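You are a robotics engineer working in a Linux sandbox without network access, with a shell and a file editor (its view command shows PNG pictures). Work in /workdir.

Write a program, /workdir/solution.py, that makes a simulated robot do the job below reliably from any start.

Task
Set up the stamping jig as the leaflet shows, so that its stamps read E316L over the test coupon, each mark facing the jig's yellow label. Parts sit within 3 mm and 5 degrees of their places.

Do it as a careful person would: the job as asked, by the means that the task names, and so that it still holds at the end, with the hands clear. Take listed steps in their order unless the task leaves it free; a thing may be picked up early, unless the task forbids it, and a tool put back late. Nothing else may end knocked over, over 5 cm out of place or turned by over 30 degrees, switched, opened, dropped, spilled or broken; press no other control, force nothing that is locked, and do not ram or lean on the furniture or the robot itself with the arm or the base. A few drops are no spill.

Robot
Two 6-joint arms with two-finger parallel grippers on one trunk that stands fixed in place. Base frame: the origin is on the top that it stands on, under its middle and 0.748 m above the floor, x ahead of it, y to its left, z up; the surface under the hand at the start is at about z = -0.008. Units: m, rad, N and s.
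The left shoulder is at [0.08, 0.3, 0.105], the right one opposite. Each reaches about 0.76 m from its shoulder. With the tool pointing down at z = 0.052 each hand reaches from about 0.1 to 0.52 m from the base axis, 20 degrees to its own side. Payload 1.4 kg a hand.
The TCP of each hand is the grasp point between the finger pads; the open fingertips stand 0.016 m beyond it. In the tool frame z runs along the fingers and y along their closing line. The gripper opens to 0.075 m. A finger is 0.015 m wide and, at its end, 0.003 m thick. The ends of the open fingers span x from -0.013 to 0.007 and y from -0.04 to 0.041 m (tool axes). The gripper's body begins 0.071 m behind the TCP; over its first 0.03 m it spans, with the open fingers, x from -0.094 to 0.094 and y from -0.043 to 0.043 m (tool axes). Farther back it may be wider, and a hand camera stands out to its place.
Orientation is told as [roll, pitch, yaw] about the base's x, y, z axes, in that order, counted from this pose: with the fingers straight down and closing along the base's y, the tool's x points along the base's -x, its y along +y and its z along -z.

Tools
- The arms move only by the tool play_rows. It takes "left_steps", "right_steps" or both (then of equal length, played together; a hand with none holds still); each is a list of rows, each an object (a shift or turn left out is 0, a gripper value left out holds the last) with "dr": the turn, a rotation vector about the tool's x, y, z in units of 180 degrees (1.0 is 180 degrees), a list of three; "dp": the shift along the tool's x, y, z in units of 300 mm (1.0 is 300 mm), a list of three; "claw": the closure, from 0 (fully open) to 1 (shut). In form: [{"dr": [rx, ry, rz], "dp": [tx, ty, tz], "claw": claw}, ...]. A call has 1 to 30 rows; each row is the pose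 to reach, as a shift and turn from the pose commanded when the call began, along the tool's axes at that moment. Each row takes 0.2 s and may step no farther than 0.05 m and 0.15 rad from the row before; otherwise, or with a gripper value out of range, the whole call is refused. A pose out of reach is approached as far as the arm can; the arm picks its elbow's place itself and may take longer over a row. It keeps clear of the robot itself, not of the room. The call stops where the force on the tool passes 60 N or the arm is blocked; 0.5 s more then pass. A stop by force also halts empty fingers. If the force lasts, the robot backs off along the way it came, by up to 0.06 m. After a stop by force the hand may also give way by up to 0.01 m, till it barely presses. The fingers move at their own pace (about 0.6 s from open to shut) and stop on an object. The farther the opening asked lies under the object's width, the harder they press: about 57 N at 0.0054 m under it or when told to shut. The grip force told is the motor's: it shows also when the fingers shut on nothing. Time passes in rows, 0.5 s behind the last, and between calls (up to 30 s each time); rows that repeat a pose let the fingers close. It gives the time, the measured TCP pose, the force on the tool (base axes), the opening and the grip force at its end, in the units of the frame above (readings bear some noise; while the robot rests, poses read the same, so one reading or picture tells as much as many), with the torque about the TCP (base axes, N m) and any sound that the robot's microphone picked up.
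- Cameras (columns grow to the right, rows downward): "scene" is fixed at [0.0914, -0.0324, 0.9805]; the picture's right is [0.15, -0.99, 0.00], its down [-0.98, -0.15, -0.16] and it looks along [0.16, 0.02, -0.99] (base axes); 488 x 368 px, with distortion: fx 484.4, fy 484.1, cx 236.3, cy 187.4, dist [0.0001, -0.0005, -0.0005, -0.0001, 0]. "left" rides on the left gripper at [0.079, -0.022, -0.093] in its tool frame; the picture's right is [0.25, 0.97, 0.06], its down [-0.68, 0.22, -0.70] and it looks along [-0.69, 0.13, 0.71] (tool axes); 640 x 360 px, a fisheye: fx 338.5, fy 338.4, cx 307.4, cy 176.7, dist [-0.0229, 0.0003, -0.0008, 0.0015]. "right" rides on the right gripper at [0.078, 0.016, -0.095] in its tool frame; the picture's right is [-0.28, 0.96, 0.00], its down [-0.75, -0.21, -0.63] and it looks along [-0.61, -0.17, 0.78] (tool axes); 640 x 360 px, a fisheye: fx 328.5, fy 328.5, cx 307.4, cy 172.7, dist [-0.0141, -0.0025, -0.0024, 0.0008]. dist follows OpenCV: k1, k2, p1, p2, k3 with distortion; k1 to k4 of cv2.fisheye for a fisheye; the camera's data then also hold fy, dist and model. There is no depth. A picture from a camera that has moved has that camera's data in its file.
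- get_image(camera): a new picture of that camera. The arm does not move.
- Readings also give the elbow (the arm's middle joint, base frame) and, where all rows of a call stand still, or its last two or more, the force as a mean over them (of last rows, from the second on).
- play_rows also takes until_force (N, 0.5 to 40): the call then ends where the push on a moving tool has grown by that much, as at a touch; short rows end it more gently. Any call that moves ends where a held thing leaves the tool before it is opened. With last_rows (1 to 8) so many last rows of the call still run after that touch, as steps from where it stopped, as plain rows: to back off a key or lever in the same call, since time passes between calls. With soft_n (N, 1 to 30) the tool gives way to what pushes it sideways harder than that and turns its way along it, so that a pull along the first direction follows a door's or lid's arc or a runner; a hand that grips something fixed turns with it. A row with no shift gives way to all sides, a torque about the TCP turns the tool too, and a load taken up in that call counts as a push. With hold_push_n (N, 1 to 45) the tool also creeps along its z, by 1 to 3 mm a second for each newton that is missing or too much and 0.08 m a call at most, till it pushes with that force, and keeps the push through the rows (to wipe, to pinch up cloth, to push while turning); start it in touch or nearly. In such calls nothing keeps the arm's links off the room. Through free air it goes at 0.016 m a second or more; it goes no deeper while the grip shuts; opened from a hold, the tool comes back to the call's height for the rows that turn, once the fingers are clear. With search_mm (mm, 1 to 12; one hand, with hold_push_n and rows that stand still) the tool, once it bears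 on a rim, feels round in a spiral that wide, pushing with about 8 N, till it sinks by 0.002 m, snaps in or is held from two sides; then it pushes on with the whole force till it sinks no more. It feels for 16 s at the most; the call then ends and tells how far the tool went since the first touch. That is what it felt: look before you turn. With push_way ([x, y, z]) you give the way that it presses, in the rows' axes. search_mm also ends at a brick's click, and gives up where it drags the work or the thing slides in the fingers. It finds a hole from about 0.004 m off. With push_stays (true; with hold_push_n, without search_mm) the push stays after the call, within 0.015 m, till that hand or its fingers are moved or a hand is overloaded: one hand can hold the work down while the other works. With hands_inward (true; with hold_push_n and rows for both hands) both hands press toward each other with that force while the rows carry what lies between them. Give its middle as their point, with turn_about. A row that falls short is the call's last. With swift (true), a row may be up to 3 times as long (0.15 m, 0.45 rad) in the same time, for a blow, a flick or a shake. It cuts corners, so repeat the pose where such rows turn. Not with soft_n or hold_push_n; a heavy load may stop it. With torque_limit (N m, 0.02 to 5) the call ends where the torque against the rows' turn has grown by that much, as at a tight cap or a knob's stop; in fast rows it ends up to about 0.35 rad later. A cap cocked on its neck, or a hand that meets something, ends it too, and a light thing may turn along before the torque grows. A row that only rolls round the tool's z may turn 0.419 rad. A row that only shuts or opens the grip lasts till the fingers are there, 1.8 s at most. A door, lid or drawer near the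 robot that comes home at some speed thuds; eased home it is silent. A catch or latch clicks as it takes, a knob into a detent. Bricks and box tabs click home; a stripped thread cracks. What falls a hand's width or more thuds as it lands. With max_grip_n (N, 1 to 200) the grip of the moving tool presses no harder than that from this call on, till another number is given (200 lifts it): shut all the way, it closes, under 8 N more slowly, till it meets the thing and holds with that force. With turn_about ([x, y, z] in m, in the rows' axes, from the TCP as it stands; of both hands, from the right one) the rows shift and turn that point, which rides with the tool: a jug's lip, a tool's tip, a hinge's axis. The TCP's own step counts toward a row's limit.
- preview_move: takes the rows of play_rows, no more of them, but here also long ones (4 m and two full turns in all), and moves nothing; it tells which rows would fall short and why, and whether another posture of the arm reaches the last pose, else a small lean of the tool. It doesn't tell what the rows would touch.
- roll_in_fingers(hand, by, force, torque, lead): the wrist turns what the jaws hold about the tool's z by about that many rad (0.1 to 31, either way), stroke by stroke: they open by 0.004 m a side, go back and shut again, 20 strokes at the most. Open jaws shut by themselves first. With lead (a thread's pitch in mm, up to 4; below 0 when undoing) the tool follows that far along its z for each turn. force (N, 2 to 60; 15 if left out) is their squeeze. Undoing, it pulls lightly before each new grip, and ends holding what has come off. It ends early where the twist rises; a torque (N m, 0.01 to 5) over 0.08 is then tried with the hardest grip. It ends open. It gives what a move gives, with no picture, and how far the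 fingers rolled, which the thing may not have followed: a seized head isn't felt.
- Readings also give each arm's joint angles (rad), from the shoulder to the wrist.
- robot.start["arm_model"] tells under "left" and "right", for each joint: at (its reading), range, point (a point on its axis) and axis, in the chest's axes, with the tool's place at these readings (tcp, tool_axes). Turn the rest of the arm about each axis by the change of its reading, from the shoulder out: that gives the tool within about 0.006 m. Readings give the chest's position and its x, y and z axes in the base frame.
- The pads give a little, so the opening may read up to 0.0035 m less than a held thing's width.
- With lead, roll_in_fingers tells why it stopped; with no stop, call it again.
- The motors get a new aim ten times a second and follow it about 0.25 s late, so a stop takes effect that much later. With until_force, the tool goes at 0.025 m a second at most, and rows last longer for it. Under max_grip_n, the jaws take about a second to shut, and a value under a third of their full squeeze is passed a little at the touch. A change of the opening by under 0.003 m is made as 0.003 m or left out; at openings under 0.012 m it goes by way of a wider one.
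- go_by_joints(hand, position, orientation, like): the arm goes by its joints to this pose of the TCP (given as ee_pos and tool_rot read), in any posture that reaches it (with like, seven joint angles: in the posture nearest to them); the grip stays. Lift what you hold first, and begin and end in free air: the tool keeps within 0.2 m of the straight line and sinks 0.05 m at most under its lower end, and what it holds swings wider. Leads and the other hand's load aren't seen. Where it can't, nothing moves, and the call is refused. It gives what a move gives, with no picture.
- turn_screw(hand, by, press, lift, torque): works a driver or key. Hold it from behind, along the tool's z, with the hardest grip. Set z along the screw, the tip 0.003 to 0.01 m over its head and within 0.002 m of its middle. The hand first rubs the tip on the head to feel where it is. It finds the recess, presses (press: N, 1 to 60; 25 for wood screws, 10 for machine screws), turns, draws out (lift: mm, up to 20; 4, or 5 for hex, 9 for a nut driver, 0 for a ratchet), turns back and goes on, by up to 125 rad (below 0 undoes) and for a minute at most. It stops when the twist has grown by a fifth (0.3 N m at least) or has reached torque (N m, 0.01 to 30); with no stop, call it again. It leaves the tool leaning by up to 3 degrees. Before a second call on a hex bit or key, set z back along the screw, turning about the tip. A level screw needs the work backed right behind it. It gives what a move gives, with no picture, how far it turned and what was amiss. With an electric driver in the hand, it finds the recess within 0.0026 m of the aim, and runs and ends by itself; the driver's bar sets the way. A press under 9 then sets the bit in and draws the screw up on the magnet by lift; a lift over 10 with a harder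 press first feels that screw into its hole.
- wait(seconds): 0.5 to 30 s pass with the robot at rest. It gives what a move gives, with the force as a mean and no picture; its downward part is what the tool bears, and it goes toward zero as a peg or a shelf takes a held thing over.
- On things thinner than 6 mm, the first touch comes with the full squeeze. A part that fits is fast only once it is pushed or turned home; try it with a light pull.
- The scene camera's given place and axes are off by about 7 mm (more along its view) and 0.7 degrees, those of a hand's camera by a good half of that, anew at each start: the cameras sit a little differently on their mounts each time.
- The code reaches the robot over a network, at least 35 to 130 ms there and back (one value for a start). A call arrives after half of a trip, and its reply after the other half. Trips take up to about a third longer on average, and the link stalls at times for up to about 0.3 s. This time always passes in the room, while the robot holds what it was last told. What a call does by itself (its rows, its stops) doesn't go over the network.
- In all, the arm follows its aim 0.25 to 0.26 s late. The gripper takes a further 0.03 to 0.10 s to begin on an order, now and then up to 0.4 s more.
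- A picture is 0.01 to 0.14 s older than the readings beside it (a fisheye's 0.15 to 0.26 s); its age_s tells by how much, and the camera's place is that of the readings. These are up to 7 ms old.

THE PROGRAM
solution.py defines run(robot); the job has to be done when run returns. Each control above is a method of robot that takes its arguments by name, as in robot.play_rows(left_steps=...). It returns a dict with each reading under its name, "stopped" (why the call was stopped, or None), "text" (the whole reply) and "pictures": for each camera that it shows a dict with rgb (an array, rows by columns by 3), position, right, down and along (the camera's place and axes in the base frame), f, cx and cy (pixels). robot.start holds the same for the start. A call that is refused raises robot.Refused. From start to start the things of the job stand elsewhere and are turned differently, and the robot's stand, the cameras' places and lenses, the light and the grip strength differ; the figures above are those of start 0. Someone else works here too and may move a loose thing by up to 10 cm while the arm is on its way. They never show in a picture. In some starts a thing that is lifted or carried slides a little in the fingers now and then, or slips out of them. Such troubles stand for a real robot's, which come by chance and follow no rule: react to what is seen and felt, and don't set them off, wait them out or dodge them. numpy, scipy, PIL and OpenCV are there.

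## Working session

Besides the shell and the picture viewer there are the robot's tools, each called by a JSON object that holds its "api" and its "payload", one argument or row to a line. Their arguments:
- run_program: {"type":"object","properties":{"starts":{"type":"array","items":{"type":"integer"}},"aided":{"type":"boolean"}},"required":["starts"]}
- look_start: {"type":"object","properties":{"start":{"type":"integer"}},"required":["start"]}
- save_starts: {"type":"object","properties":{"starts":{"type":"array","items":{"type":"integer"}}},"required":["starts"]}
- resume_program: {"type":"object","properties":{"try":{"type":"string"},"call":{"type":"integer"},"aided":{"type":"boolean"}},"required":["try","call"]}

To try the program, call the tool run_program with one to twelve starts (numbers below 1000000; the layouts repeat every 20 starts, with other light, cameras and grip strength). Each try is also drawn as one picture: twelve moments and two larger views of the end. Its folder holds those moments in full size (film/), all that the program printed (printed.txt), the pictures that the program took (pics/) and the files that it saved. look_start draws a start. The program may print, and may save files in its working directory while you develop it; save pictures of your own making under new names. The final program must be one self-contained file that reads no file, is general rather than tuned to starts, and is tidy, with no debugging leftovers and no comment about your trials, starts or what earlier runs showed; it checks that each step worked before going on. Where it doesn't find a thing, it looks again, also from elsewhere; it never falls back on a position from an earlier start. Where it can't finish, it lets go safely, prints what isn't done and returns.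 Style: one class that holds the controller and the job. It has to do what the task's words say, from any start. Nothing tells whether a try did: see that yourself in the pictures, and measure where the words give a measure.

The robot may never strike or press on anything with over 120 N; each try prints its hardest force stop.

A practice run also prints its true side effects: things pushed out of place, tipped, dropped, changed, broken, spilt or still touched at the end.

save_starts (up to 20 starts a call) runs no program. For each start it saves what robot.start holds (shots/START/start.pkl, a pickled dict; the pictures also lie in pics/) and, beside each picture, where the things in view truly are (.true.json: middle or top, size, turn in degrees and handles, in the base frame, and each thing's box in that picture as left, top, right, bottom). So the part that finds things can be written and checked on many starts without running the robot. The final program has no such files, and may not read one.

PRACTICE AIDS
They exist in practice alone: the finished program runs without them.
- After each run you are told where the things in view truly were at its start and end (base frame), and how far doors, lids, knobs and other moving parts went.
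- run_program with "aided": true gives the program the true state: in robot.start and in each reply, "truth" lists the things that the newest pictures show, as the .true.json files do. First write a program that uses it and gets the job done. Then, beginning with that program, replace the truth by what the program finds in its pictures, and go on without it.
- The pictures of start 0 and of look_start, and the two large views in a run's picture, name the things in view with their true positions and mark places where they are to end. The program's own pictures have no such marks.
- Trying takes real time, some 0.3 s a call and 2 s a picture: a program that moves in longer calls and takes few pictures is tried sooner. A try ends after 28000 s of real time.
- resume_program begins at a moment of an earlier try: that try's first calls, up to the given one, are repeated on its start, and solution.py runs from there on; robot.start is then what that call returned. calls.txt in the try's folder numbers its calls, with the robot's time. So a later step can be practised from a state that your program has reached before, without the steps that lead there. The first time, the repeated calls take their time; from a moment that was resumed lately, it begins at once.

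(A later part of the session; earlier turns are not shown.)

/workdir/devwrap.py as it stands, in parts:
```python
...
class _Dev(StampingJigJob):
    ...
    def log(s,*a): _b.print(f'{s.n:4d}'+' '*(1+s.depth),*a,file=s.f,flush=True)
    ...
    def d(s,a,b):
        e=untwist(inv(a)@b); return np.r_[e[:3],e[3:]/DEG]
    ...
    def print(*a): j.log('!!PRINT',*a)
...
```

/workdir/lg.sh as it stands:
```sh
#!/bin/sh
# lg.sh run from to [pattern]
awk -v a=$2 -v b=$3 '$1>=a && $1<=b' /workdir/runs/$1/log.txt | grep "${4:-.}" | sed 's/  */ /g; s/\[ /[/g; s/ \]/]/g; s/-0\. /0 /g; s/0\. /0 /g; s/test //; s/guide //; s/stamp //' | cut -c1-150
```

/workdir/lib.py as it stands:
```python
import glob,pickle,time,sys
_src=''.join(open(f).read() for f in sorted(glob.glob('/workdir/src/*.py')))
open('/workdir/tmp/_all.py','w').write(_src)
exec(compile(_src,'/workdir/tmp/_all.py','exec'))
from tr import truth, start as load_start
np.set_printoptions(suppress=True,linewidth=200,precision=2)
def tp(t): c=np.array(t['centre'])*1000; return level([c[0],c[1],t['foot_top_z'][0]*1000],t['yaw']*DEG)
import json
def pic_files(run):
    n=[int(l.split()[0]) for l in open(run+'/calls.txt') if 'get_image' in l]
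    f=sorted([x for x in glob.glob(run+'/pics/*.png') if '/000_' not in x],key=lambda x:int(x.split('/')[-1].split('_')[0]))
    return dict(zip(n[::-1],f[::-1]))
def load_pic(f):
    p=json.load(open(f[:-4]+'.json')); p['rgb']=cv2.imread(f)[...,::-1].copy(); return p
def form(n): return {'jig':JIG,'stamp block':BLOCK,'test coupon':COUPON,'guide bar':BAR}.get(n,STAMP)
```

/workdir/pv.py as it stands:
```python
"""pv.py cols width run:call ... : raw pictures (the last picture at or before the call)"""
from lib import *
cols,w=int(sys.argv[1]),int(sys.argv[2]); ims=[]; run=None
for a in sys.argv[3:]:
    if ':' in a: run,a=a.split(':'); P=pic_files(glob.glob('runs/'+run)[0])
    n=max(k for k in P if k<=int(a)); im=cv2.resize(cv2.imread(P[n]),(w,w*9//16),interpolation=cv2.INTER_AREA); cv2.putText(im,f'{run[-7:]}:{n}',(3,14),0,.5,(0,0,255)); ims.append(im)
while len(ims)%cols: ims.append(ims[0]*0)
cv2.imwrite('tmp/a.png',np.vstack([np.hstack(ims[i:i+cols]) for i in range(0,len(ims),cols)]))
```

```bash
cd /workdir && ./lg.sh 026_start54 0 76 | head -50; ./lg.sh 026_start54 354 600 | grep -v 'other hand' | head -90; cat ov.py; python3 ov.py 026_start54 2 1 "105:jig" "233:jig" "348:jig" "354:jig"
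```

```text
 6 LOCATE jig
 11 recognise jig [0.46, 0.18, 0.08, 0.16, 0.35] [253.7 -23.9 -6.3 -2.2 -1.8 150.2]
 14 recognise jig [0.48, 0.48, 0.38] [253.3 -22.7 -6.7 -2. -1.6 150.]
 20 recognise jig [0.41, 0.41, 0.18, 0.15, 0.31] [250.8 -30.6 -11.5 1. -1.6 149.4]
 23 recognise jig [0.37, 0.38, 0.08, 0.29] [253.1 -34.4 0.2 0.7 -0.5 149.1]
 26 recognise jig [0.35, 0.35, 0.15, 0.26, 0.2, 0.28] [252.5 -38.8 -1.1 1. 1. 147.9]
 29 recognise jig [0.39, 0.4, 0.13, 0.19, 0.11, 0.31] [252.9 -37.6 -1.5 0.1 0.6 147.]
 29 calib -0.4 0.994 [0 -1.1 -0.2 -0.4 -0.1 -2.7]
 35 recognise jig [0.37, 0.37, 0.15, 0.12, 0.1, 0.3] [256.4 -25.9 -6.1 -3.1 -1.3 149.8]
 38 recognise jig [0.48, 0.48, 0.09, 0.22, 0.38] [248.2 -36.2 -2. 0 -0.3 145.7]
 41 recognise jig [0.43, 0.42, 0.2, 0.33] [246.4 -35.8 -2.2 0.3 0.1 145.5]
 41 calib -1.2 0.99 [-1.5 -0.4 -0.3 2.3 -1.4 3.5]
 41 LOCATE block
 47 recognise block [0.36, 0.5, 0.31, 0.39, 0.39, 0.33, 0.25, 0.23, 0.2, 0.36] [329.1 -228.6 -3.2 -0.2 0.6 102.]
 50 recognise block [0.48, 0.48, 0.36, 0.29, 0.34, 0.34, 0.36, 0.24, 0.28, 0.25, 0.26] [329.9 -228.9 -3. -0.2 0.7 101.8]
 53 recognise block [0.45, 0.45, 0.37, 0.38, 0.31, 0.38, 0.22, 0.37, 0.22, 0.21] [329.6 -229.1 -3.1 -0.1 0.6 101.8]
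 56 recognise block [0.47, 0.47, 0.33, 0.28, 0.2, 0.33, 0.33, 0.22, 0.23, 0.17, 0.28] [333.9 -227.4 -2.1 -0.2 0.2 102.4]
 59 recognise block [0.44, 0.44, 0.28, 0.34, 0.11, 0.34, 0.3, 0.28, 0.23, 0.22, 0.23] [335. -227.5 -0.3 -0.3 0.2 102.]
 59 calib -0.6 0.989 [-1.8 0.5 -1.6 2.5 -1.7 2.9]
 59 LOCATE bar
 66 recognise bar [0.53, 0.53, 0.53, 0.38, 0.19, 0.18, 0.19, 0.22, 0.39, 0.35] [313.2 153.7 16.1 -0.8 -1.4 94.5]
 69 recognise bar [0.53, 0.53, 0.53, 0.06, 0.37, 0.22, 0.22, 0.22, 0.11, 0.17, 0.38, 0.38] [312.8 152.8 15.6 -1.2 -0.9 94.2]
 69 LOCATE coupon
 72 recognise coupon [0.68, 0.09, 0.25, 0.11] [243.6 178.8 16.7 -1. -0.8 86.3]
 75 recognise coupon [0.61, 0.61, 0.26, 0.37] [245.4 177.5 15.3 -2.1 -0.6 86.1]
 75 plan coupon ('left', 6.3, 'pocket', 0, 'tilt', -5, 'k', 2) 0.0
 76 PICK coupon
 354 !!see jig 0.13 0.19 [0 0 0 0 0 0.]
 354 !!PRINT Trying again: the jig is not where it was.
 354 LOCATE jig
 360 recognise jig [0.26, 0.09, 0.17, 0.25] None
 363 recognise jig [0.2, 0.08] None
 371 recognise jig [None, 0.07, 0.23, 0.16, 0.14, 0.25] None
 374 recognise jig [0.08, 0.08, 0.17, 0.09, 0.16] None
 381 recognise jig [None, 0.14, 0.09, 0.16, 0.14] None
 384 recognise jig [None, 0.12, 0.11, 0.04, 0.09] None
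 387 recognise jig [None, 0.12, 0.08, 0.11, 0.09] None
 390 recognise jig [None, 0.06, 0.04, 0.07, 0.04] None
 393 recognise jig [None, 0.06, 0.1, 0.14, 0.08] None
 396 recognise jig [None, 0.07, 0.11, 0.14, 0.1] None
 400 recognise jig [0.3, 0.15, 0.15, 0.09, 0.11, 0.27] [243.6 -38.5 1.4 0.6 1.2 145.8]
 404 recognise jig [0.14, 0.14, 0.07, 0.15, 0.05] None
 407 recognise jig [0.19, 0.12] None
 410 recognise jig [0.23, 0.23, 0.09, 0.13, 0.2] None
 413 recognise jig [0.17, 0.15, 0.21, 0.09, 0.22, 0.17] None
 416 recognise jig [0.28, 0.14, 0.16, 0.17, 0.2] [244.2 -27. 5.7 4.4 -3.9 144.8]
 419 recognise jig [0.17, 0.15, 0.06, 0.09, 0.17] None
 422 recognise jig [0.22, 0.13, 0.22] None
 428 recognise jig [0.32, 0.26, 0.21, 0.23, 0.2, 0.28] None
 431 recognise jig [0.29, 0.22, 0.28] [251.4 -37.2 11. 4.3 -0.1 -34.]
 435 recognise jig [0.26, 0.17, 0.16, 0.15, 0.03, 0.21] None
 438 recognise jig [0.27, 0.22, 0.16, 0.09, 0.26, 0.27] [250.1 -33.9 -0.1 0.9 -0.1 -34.7]
 441 recognise jig [0.25, 0.24] None
 444 recognise jig [0.22, 0.25, 0.11, 0.06, 0.09, 0.3] None
 450 recognise jig [0.21, 0.12, 0.11, 0.15, 0.15, 0.21] None
 453 recognise jig [0.2, 0.24, 0.13, 0.14, 0.12, 0.21] None
 456 recognise jig [0.25, 0.13, 0.09, 0.11, 0.05, 0.21] None
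 459 recognise jig [0.28, 0.06, 0.19, 0.32] [243.6 -32.4 -3.5 0.9 -1. 144.9]
 462 recognise jig [0.22, 0.12, 0.22] None
 468 recognise jig [None, 0.11, 0.17, 0.09, 0.11] None
 471 recognise jig [None, 0.13, 0.19, 0.17, 0.04] None
 475 recognise jig [0.37, 0.26, 0.1, 0.34] None
 478 recognise jig [0.3, 0.31, 0.11, 0.17, 0.24, 0.3] [253.2 -52.1 12.1 4. -1.7 -35.3]
 482 recognise jig [0.27, 0.16, 0.15, 0.11, 0.12, 0.21] None
 488 recognise jig [None, 0.12, 0.13, 0.03, 0.16] None
 491 recognise jig [None, 0.14, 0.08, 0.12] None
 494 recognise jig [0.36, 0.07, 0.08, 0.35] [273.9 -61.5 -7.9 0 -1.9 145.7]
 498 recognise jig [0.14, 0.35, 0.13, 0.15, 0.34] None
 501 recognise jig [0.26, 0.12, 0.17] [250.4 -33.2 -2.2 -1. -0.4 145.4]
 501 !!PRINT Trying again: the jig was not found.
 501 LOCATE jig
 507 recognise jig [0.23, 0.08, 0.21] None
 510 recognise jig [0.23, 0.25] None
 518 recognise jig [None, 0.05, 0.24, 0.15, 0.14, 0.25] None
 521 recognise jig [None, 0.07, 0.19, 0.08, 0.14] None
 528 recognise jig [None, 0.13, 0.1, 0.17, 0.1] None
 531 recognise jig [None, 0.12, 0.09, 0.12, 0.11] None
 534 recognise jig [None, 0.1, 0.11, 0.11, 0.07] None
 537 recognise jig [None, 0.08, 0.08, 0.06, 0.06] None
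 540 recognise jig [None, 0.06, 0.1, 0.12, 0.12] None
 543 recognise jig [None, 0.07, 0.14, 0.14, 0.11] None
 547 recognise jig [0.3, 0.17, 0.13, 0.15, 0.15, 0.25] [249.4 -40.6 0.5 -0.7 0.7 146.]
 551 recognise jig [0.12, 0.13, 0.12, 0.15, 0.11] None
 554 recognise jig [0.27, 0.14, 0.18] [251.9 -34.9 -3.1 -2.5 0.2 145.9]
 554 LOCATE block
 559 recognise block [0.47, 0.47, 0.35, 0.21, 0.34, 0.34, 0.35, 0.23, 0.25, 0.18, 0.27] [334.5 -227.3 -0.6 -0.2 0.1 102.3]
 562 recognise block [0.49, 0.49, 0.35, 0.29, 0.33, 0.33, 0.35, 0.25, 0.29, 0.25, 0.27] [334. -227.5 -0.5 -0.2 0.4 102.2]
 562 plan L ('right', 1.6, 'hole 4', 1, 'tilt', -5, 'k', -1) 0.2
 563 PICK L
 566 see block 0.45 0.45 [-0.1 0.7 -2.4 -0.1 -0.2 0.1]
 566 seat L 0.23 [0.4 0.3 0.1 0.1 -0.2 -2.] 
 569 see block 0.45 0.45 [1.8 0.4 0.1 -0.1 0 -0.1]
 569 seat L 0.25 [0.3 0.4 0 0.2 -0.4 -2.5] 
 570 settle None 1 [-1.3 -0.4 -5.2 0.2 0 -0.7] -> [-0.9 0.1 -1.2 0.2 0 0.] droop [0 -3. -1. 0 -1. 1.] [4. 8. 7. 5. 7. 6.]
 572 see block 0.43 [-0.1 0.4 1. 0 0.1 0.]
 572 seat L 0.27 [0.3 0.6 0.4 -0.1 -0.1 -2.7] 
 573 settle None 1 [-1.2 -0.2 -1.9 -0.2 -0.1 -0.1] -> [-0.1 -0.1 0.2 -0.2 0 0.2] droop [-1. -1. 0 -1. -2. 0.] [4. 8. 7. 5. 7. 6.]
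 576 load [0.28, 0.3] [-0.3 -0.1 -0.5 0.1 -0.2 0.] foot [-0.6 -0.2 -0.4] open 11.0
 576 plan L ('right', 0.9, 'hole 4', 1, 'tilt', -5, 'k', -1) 0.0
 577 PUT L hole 4
 581 see jig 0.29 0.34 [4.2 -1. 1. 0.8 -1.8 -0.7]
 581 ?seat bar 0.16 [0 0 0 0 0 0.] 
 581 load [0.33, 0.33] [0.1 0 -0.1 0 0.1 -0.] foot [0.1 0.1 -0.1] open 11.0
 583 !!see jig 0.19 0.23 [0 0 0 0 0 -0.]
 583 !!PRINT Trying again: the jig is not where it was.
 583 LOCATE jig
 587 recognise jig [0.26, 0.25, 0.14, 0.27] [251.7 -32.9 2.3 2.2 -0.2 -34.8]
 590 recognise jig [0.28, 0.27, 0.26] [252.2 -34.9 2.7 0.5 -0.8 -35.3]
 590 plan L ('right', 1.0, 'hole 4', 0, 'tilt', -5, 'k', 0) 0.0
 591 PUT L hole 4
 595 see jig 0.25 0.31 [-2. 2.1 -1.2 -0.8 0.5 0.4]
 595 ?seat bar 0.16 [0 0 0 0 0 0.] 
 595 load [0.27, 0.28] [0 -0.1 0 -0.1 0 -0.1] foot [0 0 0.] open 11.0
 597 see jig 0.22 0.31 [0 -2.2 -3.2 0.1 0.2 -0.2]
 597 ?seat bar 0.15 [0 0 0 0 0 0.] 
 597 load [0.28, 0.29] [0.1 -0.1 -0.1 -0.1 -0.1 -0.1] foot [0 0 -0.1] open 11.0
"""ov.py run cols zoom id[:name[:raw]] ... : overlays of logged fits, cropped around the named thing"""
from lib import *
run,cols,zoom=sys.argv[1],int(sys.argv[2]),float(sys.argv[3])
run=glob.glob(f'runs/{run}')[0]; F=pickle.load(open(run+'/fits.pkl','rb'))
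def form(n): return {'jig':JIG,'stamp block':BLOCK,'test coupon':COUPON,'guide bar':BAR}.get(n,STAMP)
ims=[]; W=1560//cols; H=min(int(360*zoom),440)
for a in sys.argv[4:]:
    i,name,raw=(a.split(':')+['',''])[:3]; f=pic_files(run)[int(i)]; im=cv2.imread(f)
    import json; pic=json.load(open(f[:-4]+'.json')); im=cv2.resize(im,None,fx=zoom,fy=zoom,interpolation=cv2.INTER_CUBIC); c=np.array(im.shape[1::-1])/2
    best={}
    for e in F:
        if int(e[0].split('_')[0])==int(i) and (e[1] not in best or e[5]>best[e[1]][5]): best[e[1]]=e
    for n,e in best.items():
        if name and name not in n: continue
        sh=joined([placed(form(m),P,e[3]) for m,P in e[2]]); pic['rgb']=np.zeros((360,640)); v=Record(picture=pic)
        m,px,sp=visible_edges(v,sh,e[4],e[7])[:3]
        if name and len(px): c=(px.min(0)+px.max(0))/2*zoom
        for p,s in zip(px,sp):
            if not raw: cv2.line(im,*[tuple(int(x) for x in ((p+k*s+.5)*zoom-.5)*16) for k in(-.2,.2)],(0,255,0) if 'stamp ' not in n or 'block' in n else (255,255,0),1,cv2.LINE_AA,4)
    im=cv2.getRectSubPix(im,(W,H),tuple(map(float,c.round())))[::-1,::-1].copy(); cv2.putText(im,a,(3,14),0,.5,(0,0,255)); ims.append(im)
while len(ims)%cols: ims.append(ims[0]*0)
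cv2.imwrite('tmp/a.png',np.vstack([np.hstack(ims[i:i+cols]) for i in range(0,len(ims),cols)]))
```

View /workdir/tmp/a.png

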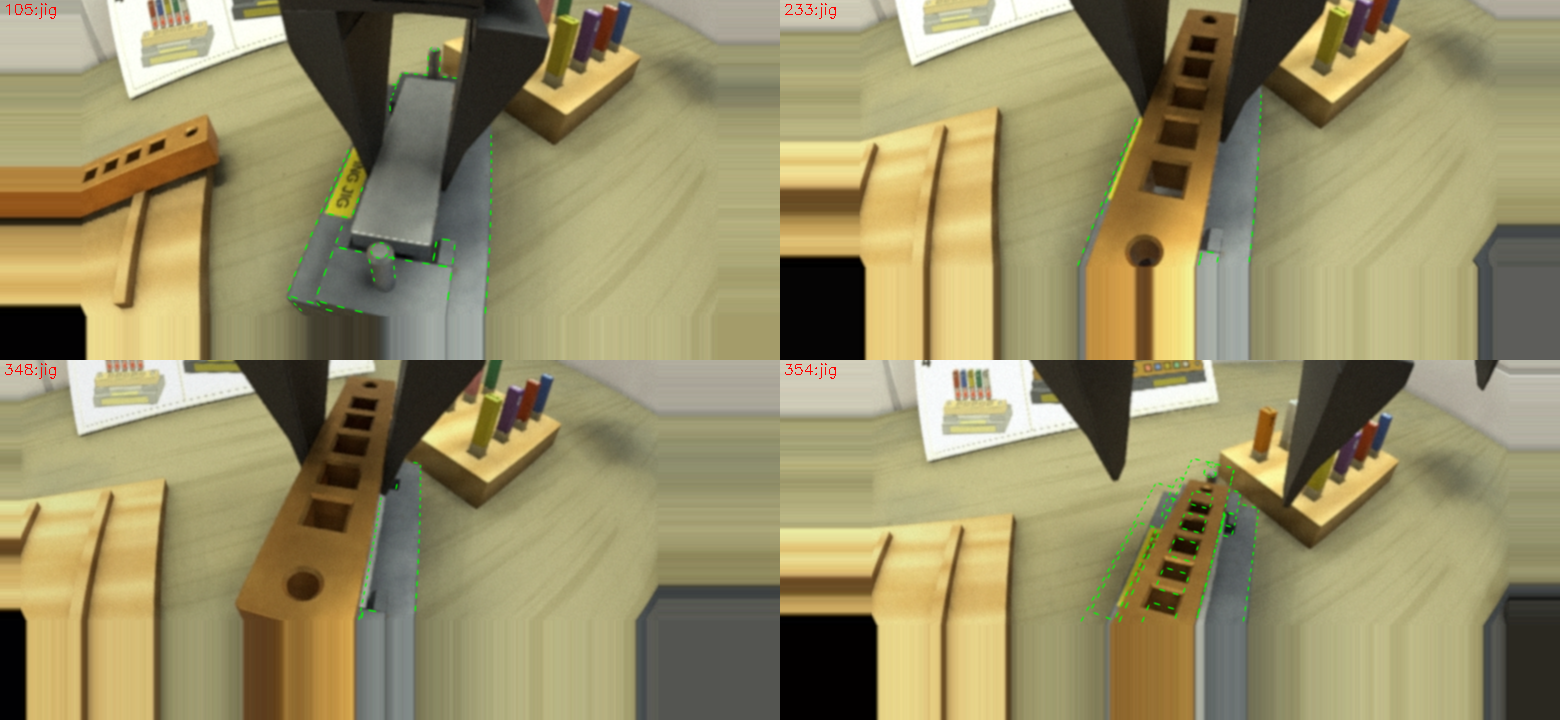

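```bash
cd /workdir && ls runs | tr '\n' ' ' | cut -c1-2500; ls runs/026_start54; cat > t26.py <<'E'
import glob,re,sys,numpy as np
np.set_printoptions(suppress=True,precision=1,linewidth=200)
for f in sorted(sum([glob.glob(f'runs/{a}*/log.txt') for a in sys.argv[2:]],[])):
    on=False; d=[]; blk=0; arm=''; seat=''
    for l in open(f):
        if 'plan' in l and sys.argv[1] in l and not d: arm=re.sub(r"[',()]|np.float64|tilt|pins|pocket",'',l[l.find('('):].strip())
        if 'PUT' in l: on=sys.argv[1] in l and not d
        if 'CHECK_SEAT' in l: on=False
        if 'CHECK' in l and 'seat' in l and sys.argv[1] in l: seat=re.sub(' +',' ',l[l.find(sys.argv[1])+len(sys.argv[1]):-6])
        if on and 'see jig' in l: d.append(np.array(l[l.find('[')+1:l.find(']')].split(),float))
        if on and 'BLOCKED' in l: blk+=1
    if d: d=np.array(d); print(f[5:-8],arm,'blk',blk,'dx',d[1:6,0],'dy',d[1,1],'dz',d[1,2],seat)
E
python3 t26.py bar 025 026; python3 t26.py coupon 025 026
```

```text
002_start0 003_start0 005_start0 005_start2 005_start5 005_start9 006_start9 007_start9 008_start0 009_start0 010_start0 010_start1 010_start2 010_start5 011_start0 011_start12 011_start3 011_start6 012_start0 012_start12 012_start2 012_start5 013_start2 013_start5 014_start2 014_start5 015_start2 015_start5 016_start0 016_start18 016_start3 016_start5 017_start18 018_start0 019_start1 019_start4 019_start7 019_start8 020_start10 020_start11 020_start13 020_start14 020_start15 020_start16 020_start17 020_start19 021_start1 021_start13 021_start18 021_start19 021_start3 021_start5 021_start6 021_start9 022_start25 022_start27 022_start32 022_start36 022_start4 022_start8 023_start21 023_start22 023_start23 023_start25 023_start30 023_start32 023_start34 023_start8 024_start26 024_start28 024_start29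 024_start31 024_start33 024_start35 025_start40 025_start41 025_start42 025_start43 025_start44 025_start45 025_start46 025_start47 025_start48 025_start49 026_start50 026_start51 026_start52 026_start53 026_start54 026_start55 026_start56 026_start57 026_start58 026_start59 
calls.txt
film
film.png
fits.pkl
log.txt
pics
printed.txt
solution.py
states.pkl
025_start40 left 3.9  2  0 k 2 0.0 blk 0 dx [-1.   0.9 -0.3  0.2] dy 0.1 dz 1.4  0.39 [-1. -0. 1.5 0.2 0.3 0.1] 
025_start41 left 3.8  2  -5 k -2 0.0 blk 0 dx [ 1.6 -0.9 -0.3 -0.2] dy 0.3 dz 0.9  0.42 [-0.7 0.4 1. 2.1 0. 0.1] 
025_start42 left 3.8  0  0 k -2 0.0 blk 0 dx [-1.8  0.1 -0.4 -0.  -0.4] dy 0.6 dz 0.2  0.39 [ 0.3 -0.6 0.5 -2. -0. -0. ] 
025_start43 left 3.9  2  0 k 2 0.0 blk 0 dx [0.2 0.2 0.3] dy -2.4 dz 1.6  0.47 [-1.2 -0.2 1.7 -0.2 0.5 0. ] 
025_start44 left 4.4  2  -5 k 2 0.0 blk 0 dx [-1.1  0.6] dy -1.8 dz 0.8  0.47 [-0.4 0.2 0.7 0.8 0. 0. ] 
025_start45 left 3.8  2  -5 k 2 0.0 blk 0 dx [ 0.8 -0.1 -0.2] dy 2.0 dz 0.2  0.41 [-0.2 0.4 0.5 1.6 -0.1 0. ] 
025_start46 left 3.7  0  0 k -2 0.0 blk 0 dx [ 0.7  0.5 -0.3] dy -1.0 dz 0.4  0.47 [ 0. -0.3 0.2 -1.2 0.2 -0. ] 
025_start47 left 3.7  2  0 k 2 0.0 blk 0 dx [-0.2  0. ] dy 1.0 dz -0.6  0.39 [-0.8 -0. 1.4 0.5 -0. 0.1] 
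025_start48 left 4.2  0  -5 k 2 0.0 blk 0 dx [ 0.7 -0.2] dy 0.6 dz 1.0  0.48 [ 0.4 0. 0.7 -0.1 0.1 0.1] 
025_start49 left 3.9  0  -1 k -2 0.0 blk 0 dx [ 0.6  0.1  0.7 -0.3 -0.2] dy 0.3 dz 0.4  0.45 [ 0.4 -0. 0.5 -0.2 -0. -0. ] 
026_start50 left 3.9  0  0 k 2 0.0 blk 0 dx [ 1.7 -0.  -0. ] dy -0.8 dz -0.5  0.45 [ 0.3 0.1 0.6 0.1 0.3 -0. ] 
026_start51 left 3.7  2  0 k -2 0.0 blk 0 dx [1.  0.1] dy -0.5 dz 0.9  0.48 [-0.6 -0. 0.9 0.2 0.2 0. ] 
026_start52 left 3.7  0  -1 k 0 0.0 blk 0 dx [ 3.1 -0.4 -0.8  0.1 -0.1] dy -1.9 dz -3.2  0.42 [-1.5 -0.1 2.1 0.1 0.6 0.1] 
026_start53 left 3.7  0  0 k 2 0.0 blk 0 dx [1.7 0. ] dy 1.0 dz 1.4  0.48 [ 0.3 -0. 0.5 -0.2 0.1 0. ] 
026_start54 left 4.0  0  -5 k 2 0.0 blk 8 dx [ 4.8  3.9  0.8  1.  -0.8] dy -1.0 dz 3.7 
026_start55 left 5.3  2  0 k 0 0.0 blk 0 dx [-1.2  0.8  0.9  0.3 -0.4] dy 0.1 dz 1.5  0.53 [ 0.5 0.1 0.9 0.1 -0.3 0.1] 
026_start56 left 3.7  0  0 k -2 0.0 blk 0 dx [1.2 0.1] dy -2.3 dz -1.0  0.46 [ 0.2 0. 0.6 -0.1 0.1 0. ] 
026_start57 left 3.7  2  -1 k -2 0.0 blk 0 dx [-1.  -0.1 -0. ] dy -1.6 dz -0.3  0.51 [-0.3 0. 0.6 0.2 -0. 0. ] 
026_start58 left 3.8  2  -1 k -2 0.0 blk 0 dx [-0.  -0.7 -0.3] dy -0.7 dz 3.4  0.42 [-1.3 -0.2 1.9 0.1 0.2 0. ] 
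026_start59 left 4.0  0  0 k 0 0.0 blk 0 dx [-1.6  0.6] dy -0.8 dz -0.8  0.46 [-0.3 -0.1 0.7 0. -0. -0.1] 
025_start40 left 3.1  2  -5 k 2 0.0 blk 2 dx [ 1.1 -2.1 -0.5  0.9  0.3] dy 0.6 dz 1.3  0.51 [-0.9 -0.3 1.5 0.8 0.7 -0. ] 
025_start41 left 3.1  2  0 k 2 0.0 blk 0 dx [ 0.6 -1.5 -0.3] dy -1.2 dz 1.5  0.58 [-0.1 -0.1 0.4 0.8 0.2 -0. ] 
025_start42 left 3.1  0  0 k -2 0.0 blk 0 dx [-0.9 -0.2] dy -0.9 dz 1.8  0.59 [ 0.4 -0.2 0.4 -1.1 -0.5 0. ] 
025_start43 left 3.1  0  0 k 0 0.0 blk 0 dx [0.4 0.9 0.3] dy -2.6 dz 1.1  0.51 [-0.4 0. 0.3 0.8 0.5 0. ] 
025_start44 left 3.4  2  -5 k -2 0.0 blk 0 dx [ 0.8 -2.4 -0.1] dy -0.7 dz 0.4  0.57 [-0.4 0. 0.3 0.7 0.3 -0.2] 
025_start45 left 3.0  2  0 k 2 0.0 blk 0 dx [-0.7 -0.9  0.8  0.1] dy 0.6 dz 0.6  0.55 [ 0.1 0. -0.6 0.7 -0.4 -0.1] 
025_start46 left 3.0  2  0 k 0 0.0 blk 0 dx [0.5 0.1] dy -1.2 dz 1.7  0.6 [-0. 0. -0. -0. -0.1 -0.2] 
025_start47 left 3.0  2  0 k 2 0.0 blk 0 dx [-0.5 -0.2] dy 0.6 dz -0.1  0.57 [-0.5 -0.1 0.4 0.6 0.2 -0.1] 
025_start48 left 3.3  0  -5 k -2 0.0 blk 3 dx [ 0.   0.8 -0.1  0.6 -0.4] dy -0.3 dz 0.7  0.59 [ 0.6 -0.2 0.7 -0.2 -0.2 -0. ] 
025_start49 left 3.1  0  0 k 2 0.0 blk 1 dx [ 1.   0.3  0.8 -0.4] dy 0.0 dz 0.1  0.6 [ 0.1 -0.1 -0.3 -0.3 0.2 -0.3] 
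026_start50 left 3.1  0  0 k 2 0.0 blk 0 dx [ 1.7 -0.  -0.1] dy 0.0 dz -0.6  0.57 [ 0.7 -0. -0.1 -0.5 0.7 -0.1] 
026_start51 left 3.0  2  0 k 2 0.0 blk 3 dx [-0.4 -0.3 -0.9  0.6  0.1] dy -0.7 dz 1.4  0.55 [-0.3 -0.1 0.6 0.4 0.3 -0. ] 
026_start52 left 3.0  2  0 k 2 0.0 blk 0 dx [ 0.7  0.2 -0.3] dy -1.6 dz 1.0  0.54 [-0.8 -0.1 1.1 1. 0.9 -0. ] 
026_start53 left 3.0  2  0 k 2 0.0 blk 0 dx [-2.1  0.4 -0. ] dy 0.9 dz 1.1  0.46 [-0.2 -0. 0.2 0.8 0.1 -0.1] 
026_start54 left 3.2  0  -5 k -2 0.0 blk 7 dx [-1.6  0.9 -0.6  1.  -0.5] dy -2.0 dz 2.8  0.49 [ 1. 0.2 2.1 -0.9 -1. -0.1] 
026_start55 left 3.0  0  0 k 2 0.0 blk 0 dx [ 0.8  0.4 -0. ] dy 0.1 dz 1.6  0.58 [ 0.6 -0.1 1.1 -0.6 -0.6 0.1] 
026_start56 left 3.0  0  0 k 2 0.0 blk 0 dx [ 2.3 -0. ] dy -4.0 dz 0.1  0.56 [-0.2 0.4 0.8 0.8 1. -0.2] 
026_start57 left 3.1  2  0 k -2 0.0 blk 0 dx [-1.5  0.4  0.2] dy -0.0 dz 0.1  0.57 [-0.4 0.1 0. 0.4 0.1 -0.2] 
026_start58 left 3.0  0  0 k 0 0.0 blk 0 dx [-0.4  0.1] dy -0.7 dz 1.4  0.47 [-0.5 0.2 1.2 0.6 0.6 0.1] 
026_start59 left 3.1  0  -2 k 0 0.0 blk 1 dx [-0.2 -1.8  0.1 -0.   0.9] dy 1.4 dz -0.2  0.54 [-0. -0.1 -0.1 0.5 0.1 -0.2] 
```

```bash
cd /workdir && cat src/b_shapes.py | sed -n 60,177p; cat src/c_fit.py
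```

```text
def shape(edges, boxes, pins=(), rims=(), twins=(), greys=(), warms=(), length=7.0):
    return Record(edges=pieces(edges, length), pins=pieces(pins), rims=pieces(rims, length),
                  solids=np.array([solid(corners(*box)) for box in boxes]).reshape(-1, 6, 4),
                  twins=twins, greys=np.reshape(greys, (-1, 3)), warms=np.reshape(warms, (-1, 3)))


def outline(form):
    return np.concatenate([form.edges, form.pins, form.rims])[:, 0]


def placed(form, pose=np.eye(4), scale=1.0):
    return Record(edges=apply(pose, form.edges * scale), pins=apply(pose, form.pins * scale),
                  rims=apply(pose, form.rims * scale),
                  solids=form.solids * [1, 1, 1, scale] @ inv(pose))


def joined(forms):
    return Record(**{key: np.concatenate([getattr(form, key) for form in forms])
                     for key in ("edges", "pins", "rims", "solids")})


def jig_shape():
    """Origin under the middle, x along the pins, the yellow label toward -y."""
    boxes = [((-79.0, -39.7, 4.0), (79.0, 39.7, JIG_TOP))]
    for end in (-1, 1):
        boxes.append(((end * 56.0, -23.7, JIG_TOP), (end * 80.1, 23.7, 37.8)))
        boxes += [((end * 43.9, side * 16.1, JIG_TOP), (end * 56.0, side * 23.7, 37.6))
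                  for side in (-1, 1)]
    edges = [edge for box in boxes for edge in box_edges(*box)]
    edges += rectangle(-35.3, 35.3, -37.8, -24.2, JIG_TOP)
    edges += loop([(x, -39.7, z) for x, z in ((-60.5, 4.4), (60.5, 4.4), (60.5, 23), (-60.5, 23))])
    for x in (-PIN_X, PIN_X):
        edges += circle(x, 0, 64.8, 2.6, 6)
        boxes.append(((x - 2.6, -2.6, PAD_TOP), (x + 2.6, 2.6, 64.0)))
    return shape(edges, boxes, [((x, 0, 39), (x, 0, 62)) for x in (-PIN_X, PIN_X)],
                 twins=[HALF_TURN], greys=[(x, 31, JIG_TOP) for x in range(-32, 33, 4)],
                 warms=[(x, -31, JIG_TOP) for x in range(-32, 33, 4)])


def bar_shape():
    low, high = (-78.7, -14.85, 0.3), (78.7, 14.85, 20.0)
    edges = box_edges(low, high)
    for z in (0.2, 19.45):
        edges += circle(-PIN_X, 0, z, 3.7) + circle(PIN_X, 0, z, 3.7)
        edges += [edge for x, y in HOLES for edge in square(x, y, z, 6.2)]
    return shape(edges, [(low, (*high[:2], 19.3))], twins=[frame((x, 0, 0)) for x in (-20, 20)])


def block_shape():
    box = (-95.0, -65.0, 1.3), (95.0, 65.0, BLOCK_TOP)
    slots = [edge for x, y in SLOTS for edge in square(x, y, BLOCK_TOP, 7.5)]
    return shape(box_edges(*box) + slots, [box],
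                 twins=[frame((side * x, side * y, 0))
                        for x, y in ((45, 0), (90, 0), (0, 70)) for side in (-1, 1)])


def coupon_shape():
    box = (-54.9, -14.9, 0.2), (54.9, 14.9, 9.9)
    return shape([], [box], rims=rectangle(-54.9, 54.9, -14.9, 14.9, 9.9), length=4.0,
                 greys=[(x, 0, 10) for x in range(-48, 49, 8)],
                 warms=[(x, y, -3) for x in range(-48, 49, 8) for y in (-25, 25)])


def stamp_shape():
    """Origin under the foot; the side with the mark faces -y."""
    box = (-5.87, -5.87, 0.0), (5.87, 5.87, 79.7)
    return shape(box_edges(*box) + square(0, 0, SHANK, 5.87), [box], length=4.0)


JIG, BAR, BLOCK = jig_shape(), bar_shape(), block_shape()
COUPON, STAMP = coupon_shape(), stamp_shape()


def finger_outline(opening, eye):
    """The fingers' edges that stand out against the background, in the tool's frame."""
    points = np.array([(6.53, -0.06, 13.78), (6.53, 2.7, 13.78), (6.62, 7.45, -13.15),
                       (6.61, 19.52, -42), (7.21, 2.56, -42), (-6.89, -0.06, 12.53),
                       (-53.04, 2.56, -40)]) + [0, opening / 2, 0]
    edges = []
    for side in (-1, 1):
        tip, outer, knee, shoulder, root, back, heel = points * [1, side, 1]
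        edges += [(tip, outer), (outer, knee), (knee, shoulder)]
        sees_pad = side * eye[1] < opening / 2 + 3.5
        edges += [(tip, back), (back, heel)] if sees_pad else [(tip, root)]
    return shape(edges, [], length=2.5)


def hand_corners(opening):
    """The corners of the wrist with its camera, the gripper's body and the fingers."""
    def section(z, outer, side):
        inner = 0.047 * (13.8 - z)
        return [(x, side * (opening / 2 + y), z)
                for x in (6.6, -6.0 - 0.875 * (13.8 - z)) for y in (inner, outer)]

    parts = [corners((-94, -45, -130), (105, 45, -68)), corners((-94, -66, -80), (9, 66, -58))]
    for side in (-1, 1):
        parts.append(section(13.8, 2.7, side) + section(-13.2, 7.5, side))
        parts.append(section(-13.2, 7.5, side) + section(-62.0, 28.0, side))
    return np.array(parts)


@functools.lru_cache
def hand_solids(opening, margin):
    """The same as solids in the tool's frame, grown by the margin."""
    return np.array([solid(part) for part in hand_corners(opening)]) - [0, 0, 0, margin]


def hidden(points, eye, solids):
    """For each point, whether a solid lies between it and the eye."""
    outside = np.einsum("pk,sfk->psf", points, solids[..., :3]) + solids[..., 3] + 0.15
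    rate = solids[..., :3] @ eye + solids[..., 3] + 0.15 - outside
    crossing = -outside / np.where(abs(rate) < 1e-9, 1e-9, rate)
    enter = np.where(rate < 0, crossing, 0).max(2, initial=0)
    leave = np.where(rate >= 0, crossing, 1).min(2, initial=1)
    return (enter < leave).any(1)


# ---------------------------------------------------------------- fitting shapes to pictures

CHANCE = 0.22       # the score that a shape gets from clutter alone
WIDEST_REACH = 36   # pixels


def make_view(picture, camera):
    """A picture with its camera's pose, its brightness and two colour differences."""
    rgb = cv2.GaussianBlur(picture["rgb"].astype(np.float32), (0, 0), 0.7)
    mix = np.array([[1 / 3, 1 / 3, 1 / 3], [1, -1, 0], [0.5, 0.5, -1]], np.float32)
    return Record(picture=picture, camera=camera, rgb=rgb, tones=rgb @ mix.T, slopes=None,
                  hand=None, screens=np.zeros((0, 6, 4)))


def sample(image, pixels, how=cv2.INTER_LINEAR):
    rows = pixels.reshape(-1, pixels.shape[-2], 2).astype(np.float32)
    values = cv2.remap(image, rows, None, how, borderMode=cv2.BORDER_REPLICATE)
    return values.reshape(pixels.shape[:-1] + image.shape[2:])


def in_picture(picture, pixels, margin=3):
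    height, width = picture["rgb"].shape[:2]
    return ((pixels > margin) & (pixels < [width - 1 - margin, height - 1 - margin])).all(-1)


def colours_at(view, points, screens):
    """The colours at those of the points, given in the camera's frame, that can be seen."""
    pixels = project(view.picture, points)
    keep = in_picture(view.picture, pixels) & ~hidden(points, np.zeros(3), screens)
    columns, rows = pixels[keep].round().astype(int).T
    return view.rgb[rows, columns]


def visible_edges(view, form, seen, screens):
    """The pieces that the camera can see: middles, pixels, pixel spans and which are rims.

    seen is the shape's pose in the camera's frame, screens are other solids in that frame.
    """
    eye = inv(seen)[:3, 3]
    across = np.cross(UP, eye - form.pins)
    across *= 3.75 / norm(across)[..., None]
    edges = np.concatenate([form.rims, form.edges, form.pins + across, form.pins - across])
    middles = edges.mean(1)
    ends = project(view.picture, apply(seen, edges))
    pixels, spans = project(view.picture, apply(seen, middles)), ends[:, 1] - ends[:, 0]
    keep = in_picture(view.picture, pixels) & (norm(spans) > 1.5)
    keep[keep] = ~hidden(middles[keep], eye, np.concatenate([form.solids, screens @ seen]))
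    return middles[keep], pixels[keep], spans[keep], np.flatnonzero(keep) < len(form.rims)


def edges_nearby(view, pixels, spans, rims, reach):
    """Across each piece: the normal, and offsets and strengths of the four clearest edges."""
    normals = spans[:, ::-1] * [-1, 1] / norm(spans)[:, None]
    steps = np.arange(-reach - 1 - 24 * rims.any(), reach + 1.01, 0.5)
    grid = (pixels[:, None, None] + normals[:, None, None] * steps[:, None]
            + spans[:, None, None] * np.linspace(-0.3, 0.3, 5)[:, None, None])
    tones = sample(view.tones, grid, cv2.INTER_CUBIC).mean(1)
    slope = norm(tones[:, 2:] - tones[:, :-2]) * 140 / (tones[:, 1:-1, 0] + 40)
    before, here, after, steps = slope[:, :-2], slope[:, 1:-1], slope[:, 2:], steps[2:-2]
    peaks = np.where((here > before) & (here >= after) & (here > 2), here, 0)
    on_face = rims[:, None] & (steps > -reach - 2 * norm(spans)[:, None])
    farther_in = np.pad(np.maximum.accumulate(peaks * on_face, 1), ((0, 0), (5, 0)))[:, :-5]
    strengths = (steps > -reach - 0.1) * peaks / (peaks + 6) / (1 + (farther_in / 10) ** 4)
    offsets = steps + 0.25 * (before - after) / np.minimum(before - 2 * here + after, -1e-6)
    best = np.argsort(-strengths, 1)[:, :4]
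    return normals, np.take_along_axis(offsets, best, 1), np.take_along_axis(strengths, best, 1)


def spread(place, angle, pivot=(0, 0, 0), axes=None):
    """How firmly a pose is known: the information matrix for these deviations (mm, degrees)."""
    axes = np.eye(3) if axes is None else axes
    change = np.zeros((6, 6))
    change[:3, :3] = change[3:, 3:] = axes.T
    change[:3, 3:] = axes.T @ np.cross(np.eye(3), np.asarray(pivot, float)).T
    change /= np.r_[np.ones(3) * place, np.ones(3) * angle * DEG][:, None]
    return change.T @ change


def fit_edges(view, form, seen, expected, prior, screens, reaches=(10, 6, 4, 3)):
    """Refines a pose in the camera's frame so that the shape's edges lie on the picture's."""
    nudges = np.array([0.01] * 3 + [1e-4] * 3)
    for reach in reaches:
        middles, start, spans, rims = visible_edges(view, form, seen, screens)
        if len(middles) < 10:
            return None
        normals, offsets, strengths = edges_nearby(view, start, spans, rims, reach)
        moved = np.stack([middles] + [apply(twist(step), middles) for step in np.diag(nudges)])
        for width in np.geomspace(0.6 * reach, max(0.7, reach / 6), 4):
            across = ((project(view.picture, apply(seen, moved)) - start) * normals).sum(-1)
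            slopes = (across[1:] - across[0]).T / nudges
            misses = offsets - across[0][:, None]
            weights = strengths / (1 + (misses / width) ** 2) ** 2
            chosen = np.arange(len(middles)), weights.argmax(1)
            weights, misses = weights[chosen], misses[chosen]
            firmness = slopes.T @ (slopes * weights[:, None]) / width ** 2
            pull = slopes.T @ (weights * misses) / width ** 2
            pull -= prior @ untwist(inv(expected) @ seen)
            seen = seen @ twist(np.linalg.solve(firmness + prior, pull))
    away = untwist(inv(expected) @ seen)
    support = weights.sum() - 0.25 * away @ prior @ away
    return Record(seen=seen, pose=view.camera @ seen, firmness=firmness,
                  score=support / (len(weights) + 8), merit=support - CHANCE * len(weights))


def best_of(fits):
    return max(filter(None, fits), key=lambda fit: fit.merit, default=None)


def slope_maps(view):
    """For eight directions, how clearly an edge of that direction passes near each pixel."""
    if view.slopes is None:
        right, down = cv2.Sobel(view.tones, -1, 1, 0) / 8, cv2.Sobel(view.tones, -1, 0, 1) / 8
        gain = 140 / (view.tones[..., 0] + 40)
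        sizes = [norm(down * math.cos(a) - right * math.sin(a)) * gain
                 for a in np.arange(8) * math.pi / 8]
        view.slopes = []
        for i in range(8):
            power = np.maximum(0, sizes[i] - 1.5 * sizes[i - 4]) ** 2
            clear = cv2.dilate(power / (power + 36), np.ones((3, 3)))
            clear = cv2.GaussianBlur(clear, (0, 0), 1.5)
            view.slopes.append(np.pad(clear, WIDEST_REACH, constant_values=0.2))
    return view.slopes


def likely_shifts(view, form, seen, screens, reach):
    """Scored poses that shift the shape's picture, by up to reach pixels, onto edges."""
    middles, pixels, spans, _ = visible_edges(view, form, seen, screens)
    if len(middles) == 0:
        return []
    ways = np.round(np.arctan2(spans[:, 1], spans[:, 0]) / math.pi * 8).astype(int) % 8
    votes = np.zeros((2 * reach + 1, 2 * reach + 1), np.float32)
    for way, clear in enumerate(slope_maps(view)):
        for x, y in pixels[ways == way].round().astype(int) + WIDEST_REACH - reach:
            votes += clear[y:y + 2 * reach + 1, x:x + 2 * reach + 1]
    rows, columns = np.nonzero(votes == cv2.dilate(votes, np.ones((7, 7))))
    middle = apply(seen, middles.mean(0))
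    turned = project(view.picture, middle + 1e-4 * np.cross(np.eye(3), middle))
    to_turn = np.linalg.pinv((turned - project(view.picture, middle)).T / 1e-4)
    return [(votes[rows[i], columns[i]] / (len(pixels) + 8),
             frame(axes=turn(to_turn @ [columns[i] - reach, rows[i] - reach])) @ seen)
            for i in np.argsort(-votes[rows, columns])[:3]]


def match(view, form, pose, prior, screens, reach=12, variants=(np.zeros(6),), tries=3):
    """The best fit of a shape near a pose in the room, or None if too little is in view."""
    expected = inv(view.camera) @ pose
    starts = [start for step in variants
              for start in likely_shifts(view, form, expected @ twist(step), screens, reach)]
    starts = [expected] + [seen for _, seen in sorted(starts, key=lambda s: -s[0])[:tries]]
    return best_of(fit_edges(view, form, seen, expected, prior, screens) for seen in starts)


def fit_mount(picture, opening, mount):
    """Fits the fingers' outline to find the camera's pose in the tool's frame."""
    dark = np.minimum(picture["rgb"].max(2), 130)
    view = make_view({**picture, "rgb": np.dstack([dark] * 3)}, mount)
    fingers = finger_outline(opening, mount[:3, 3])
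    variants = [np.r_[mount[:3, :3] @ step, 0, 0, 0]
                for step in itertools.product((-5, 0, 5), (-5, 0, 5), (-10, -5, 0, 5, 10))]
    prior = spread((3.5, 3.5, 6), 0.3, mount[:3, 3], mount[:3, :3])
    rough = match(view, fingers, np.eye(4), prior, view.screens, 10, variants, tries=8)
    if rough is None:
        return None
    fingers = finger_outline(opening, inv(rough.seen)[:3, 3])
    return fit_edges(make_view(picture, mount), fingers, rough.seen, inv(mount), prior,
                     view.screens, reaches=(4, 3, 2))
```

```bash
cd /workdir && args=""; for r in 025_start40 025_start41 025_start44 025_start48 026_start52 026_start54 026_start55 026_start58 026_start59; do n=$(grep 'LOWER.*bar' runs/$r/log.txt | head -1 | awk '{print $1-1}'); args="$args $r:$n"; done; python3 pv.py 3 520 $args; grep -h '"position"\|"along"' runs/026_start54/pics/233_left.json | head -3
```

```text
grep: runs/026_start54/pics/233_left.json: No such file or directory
```

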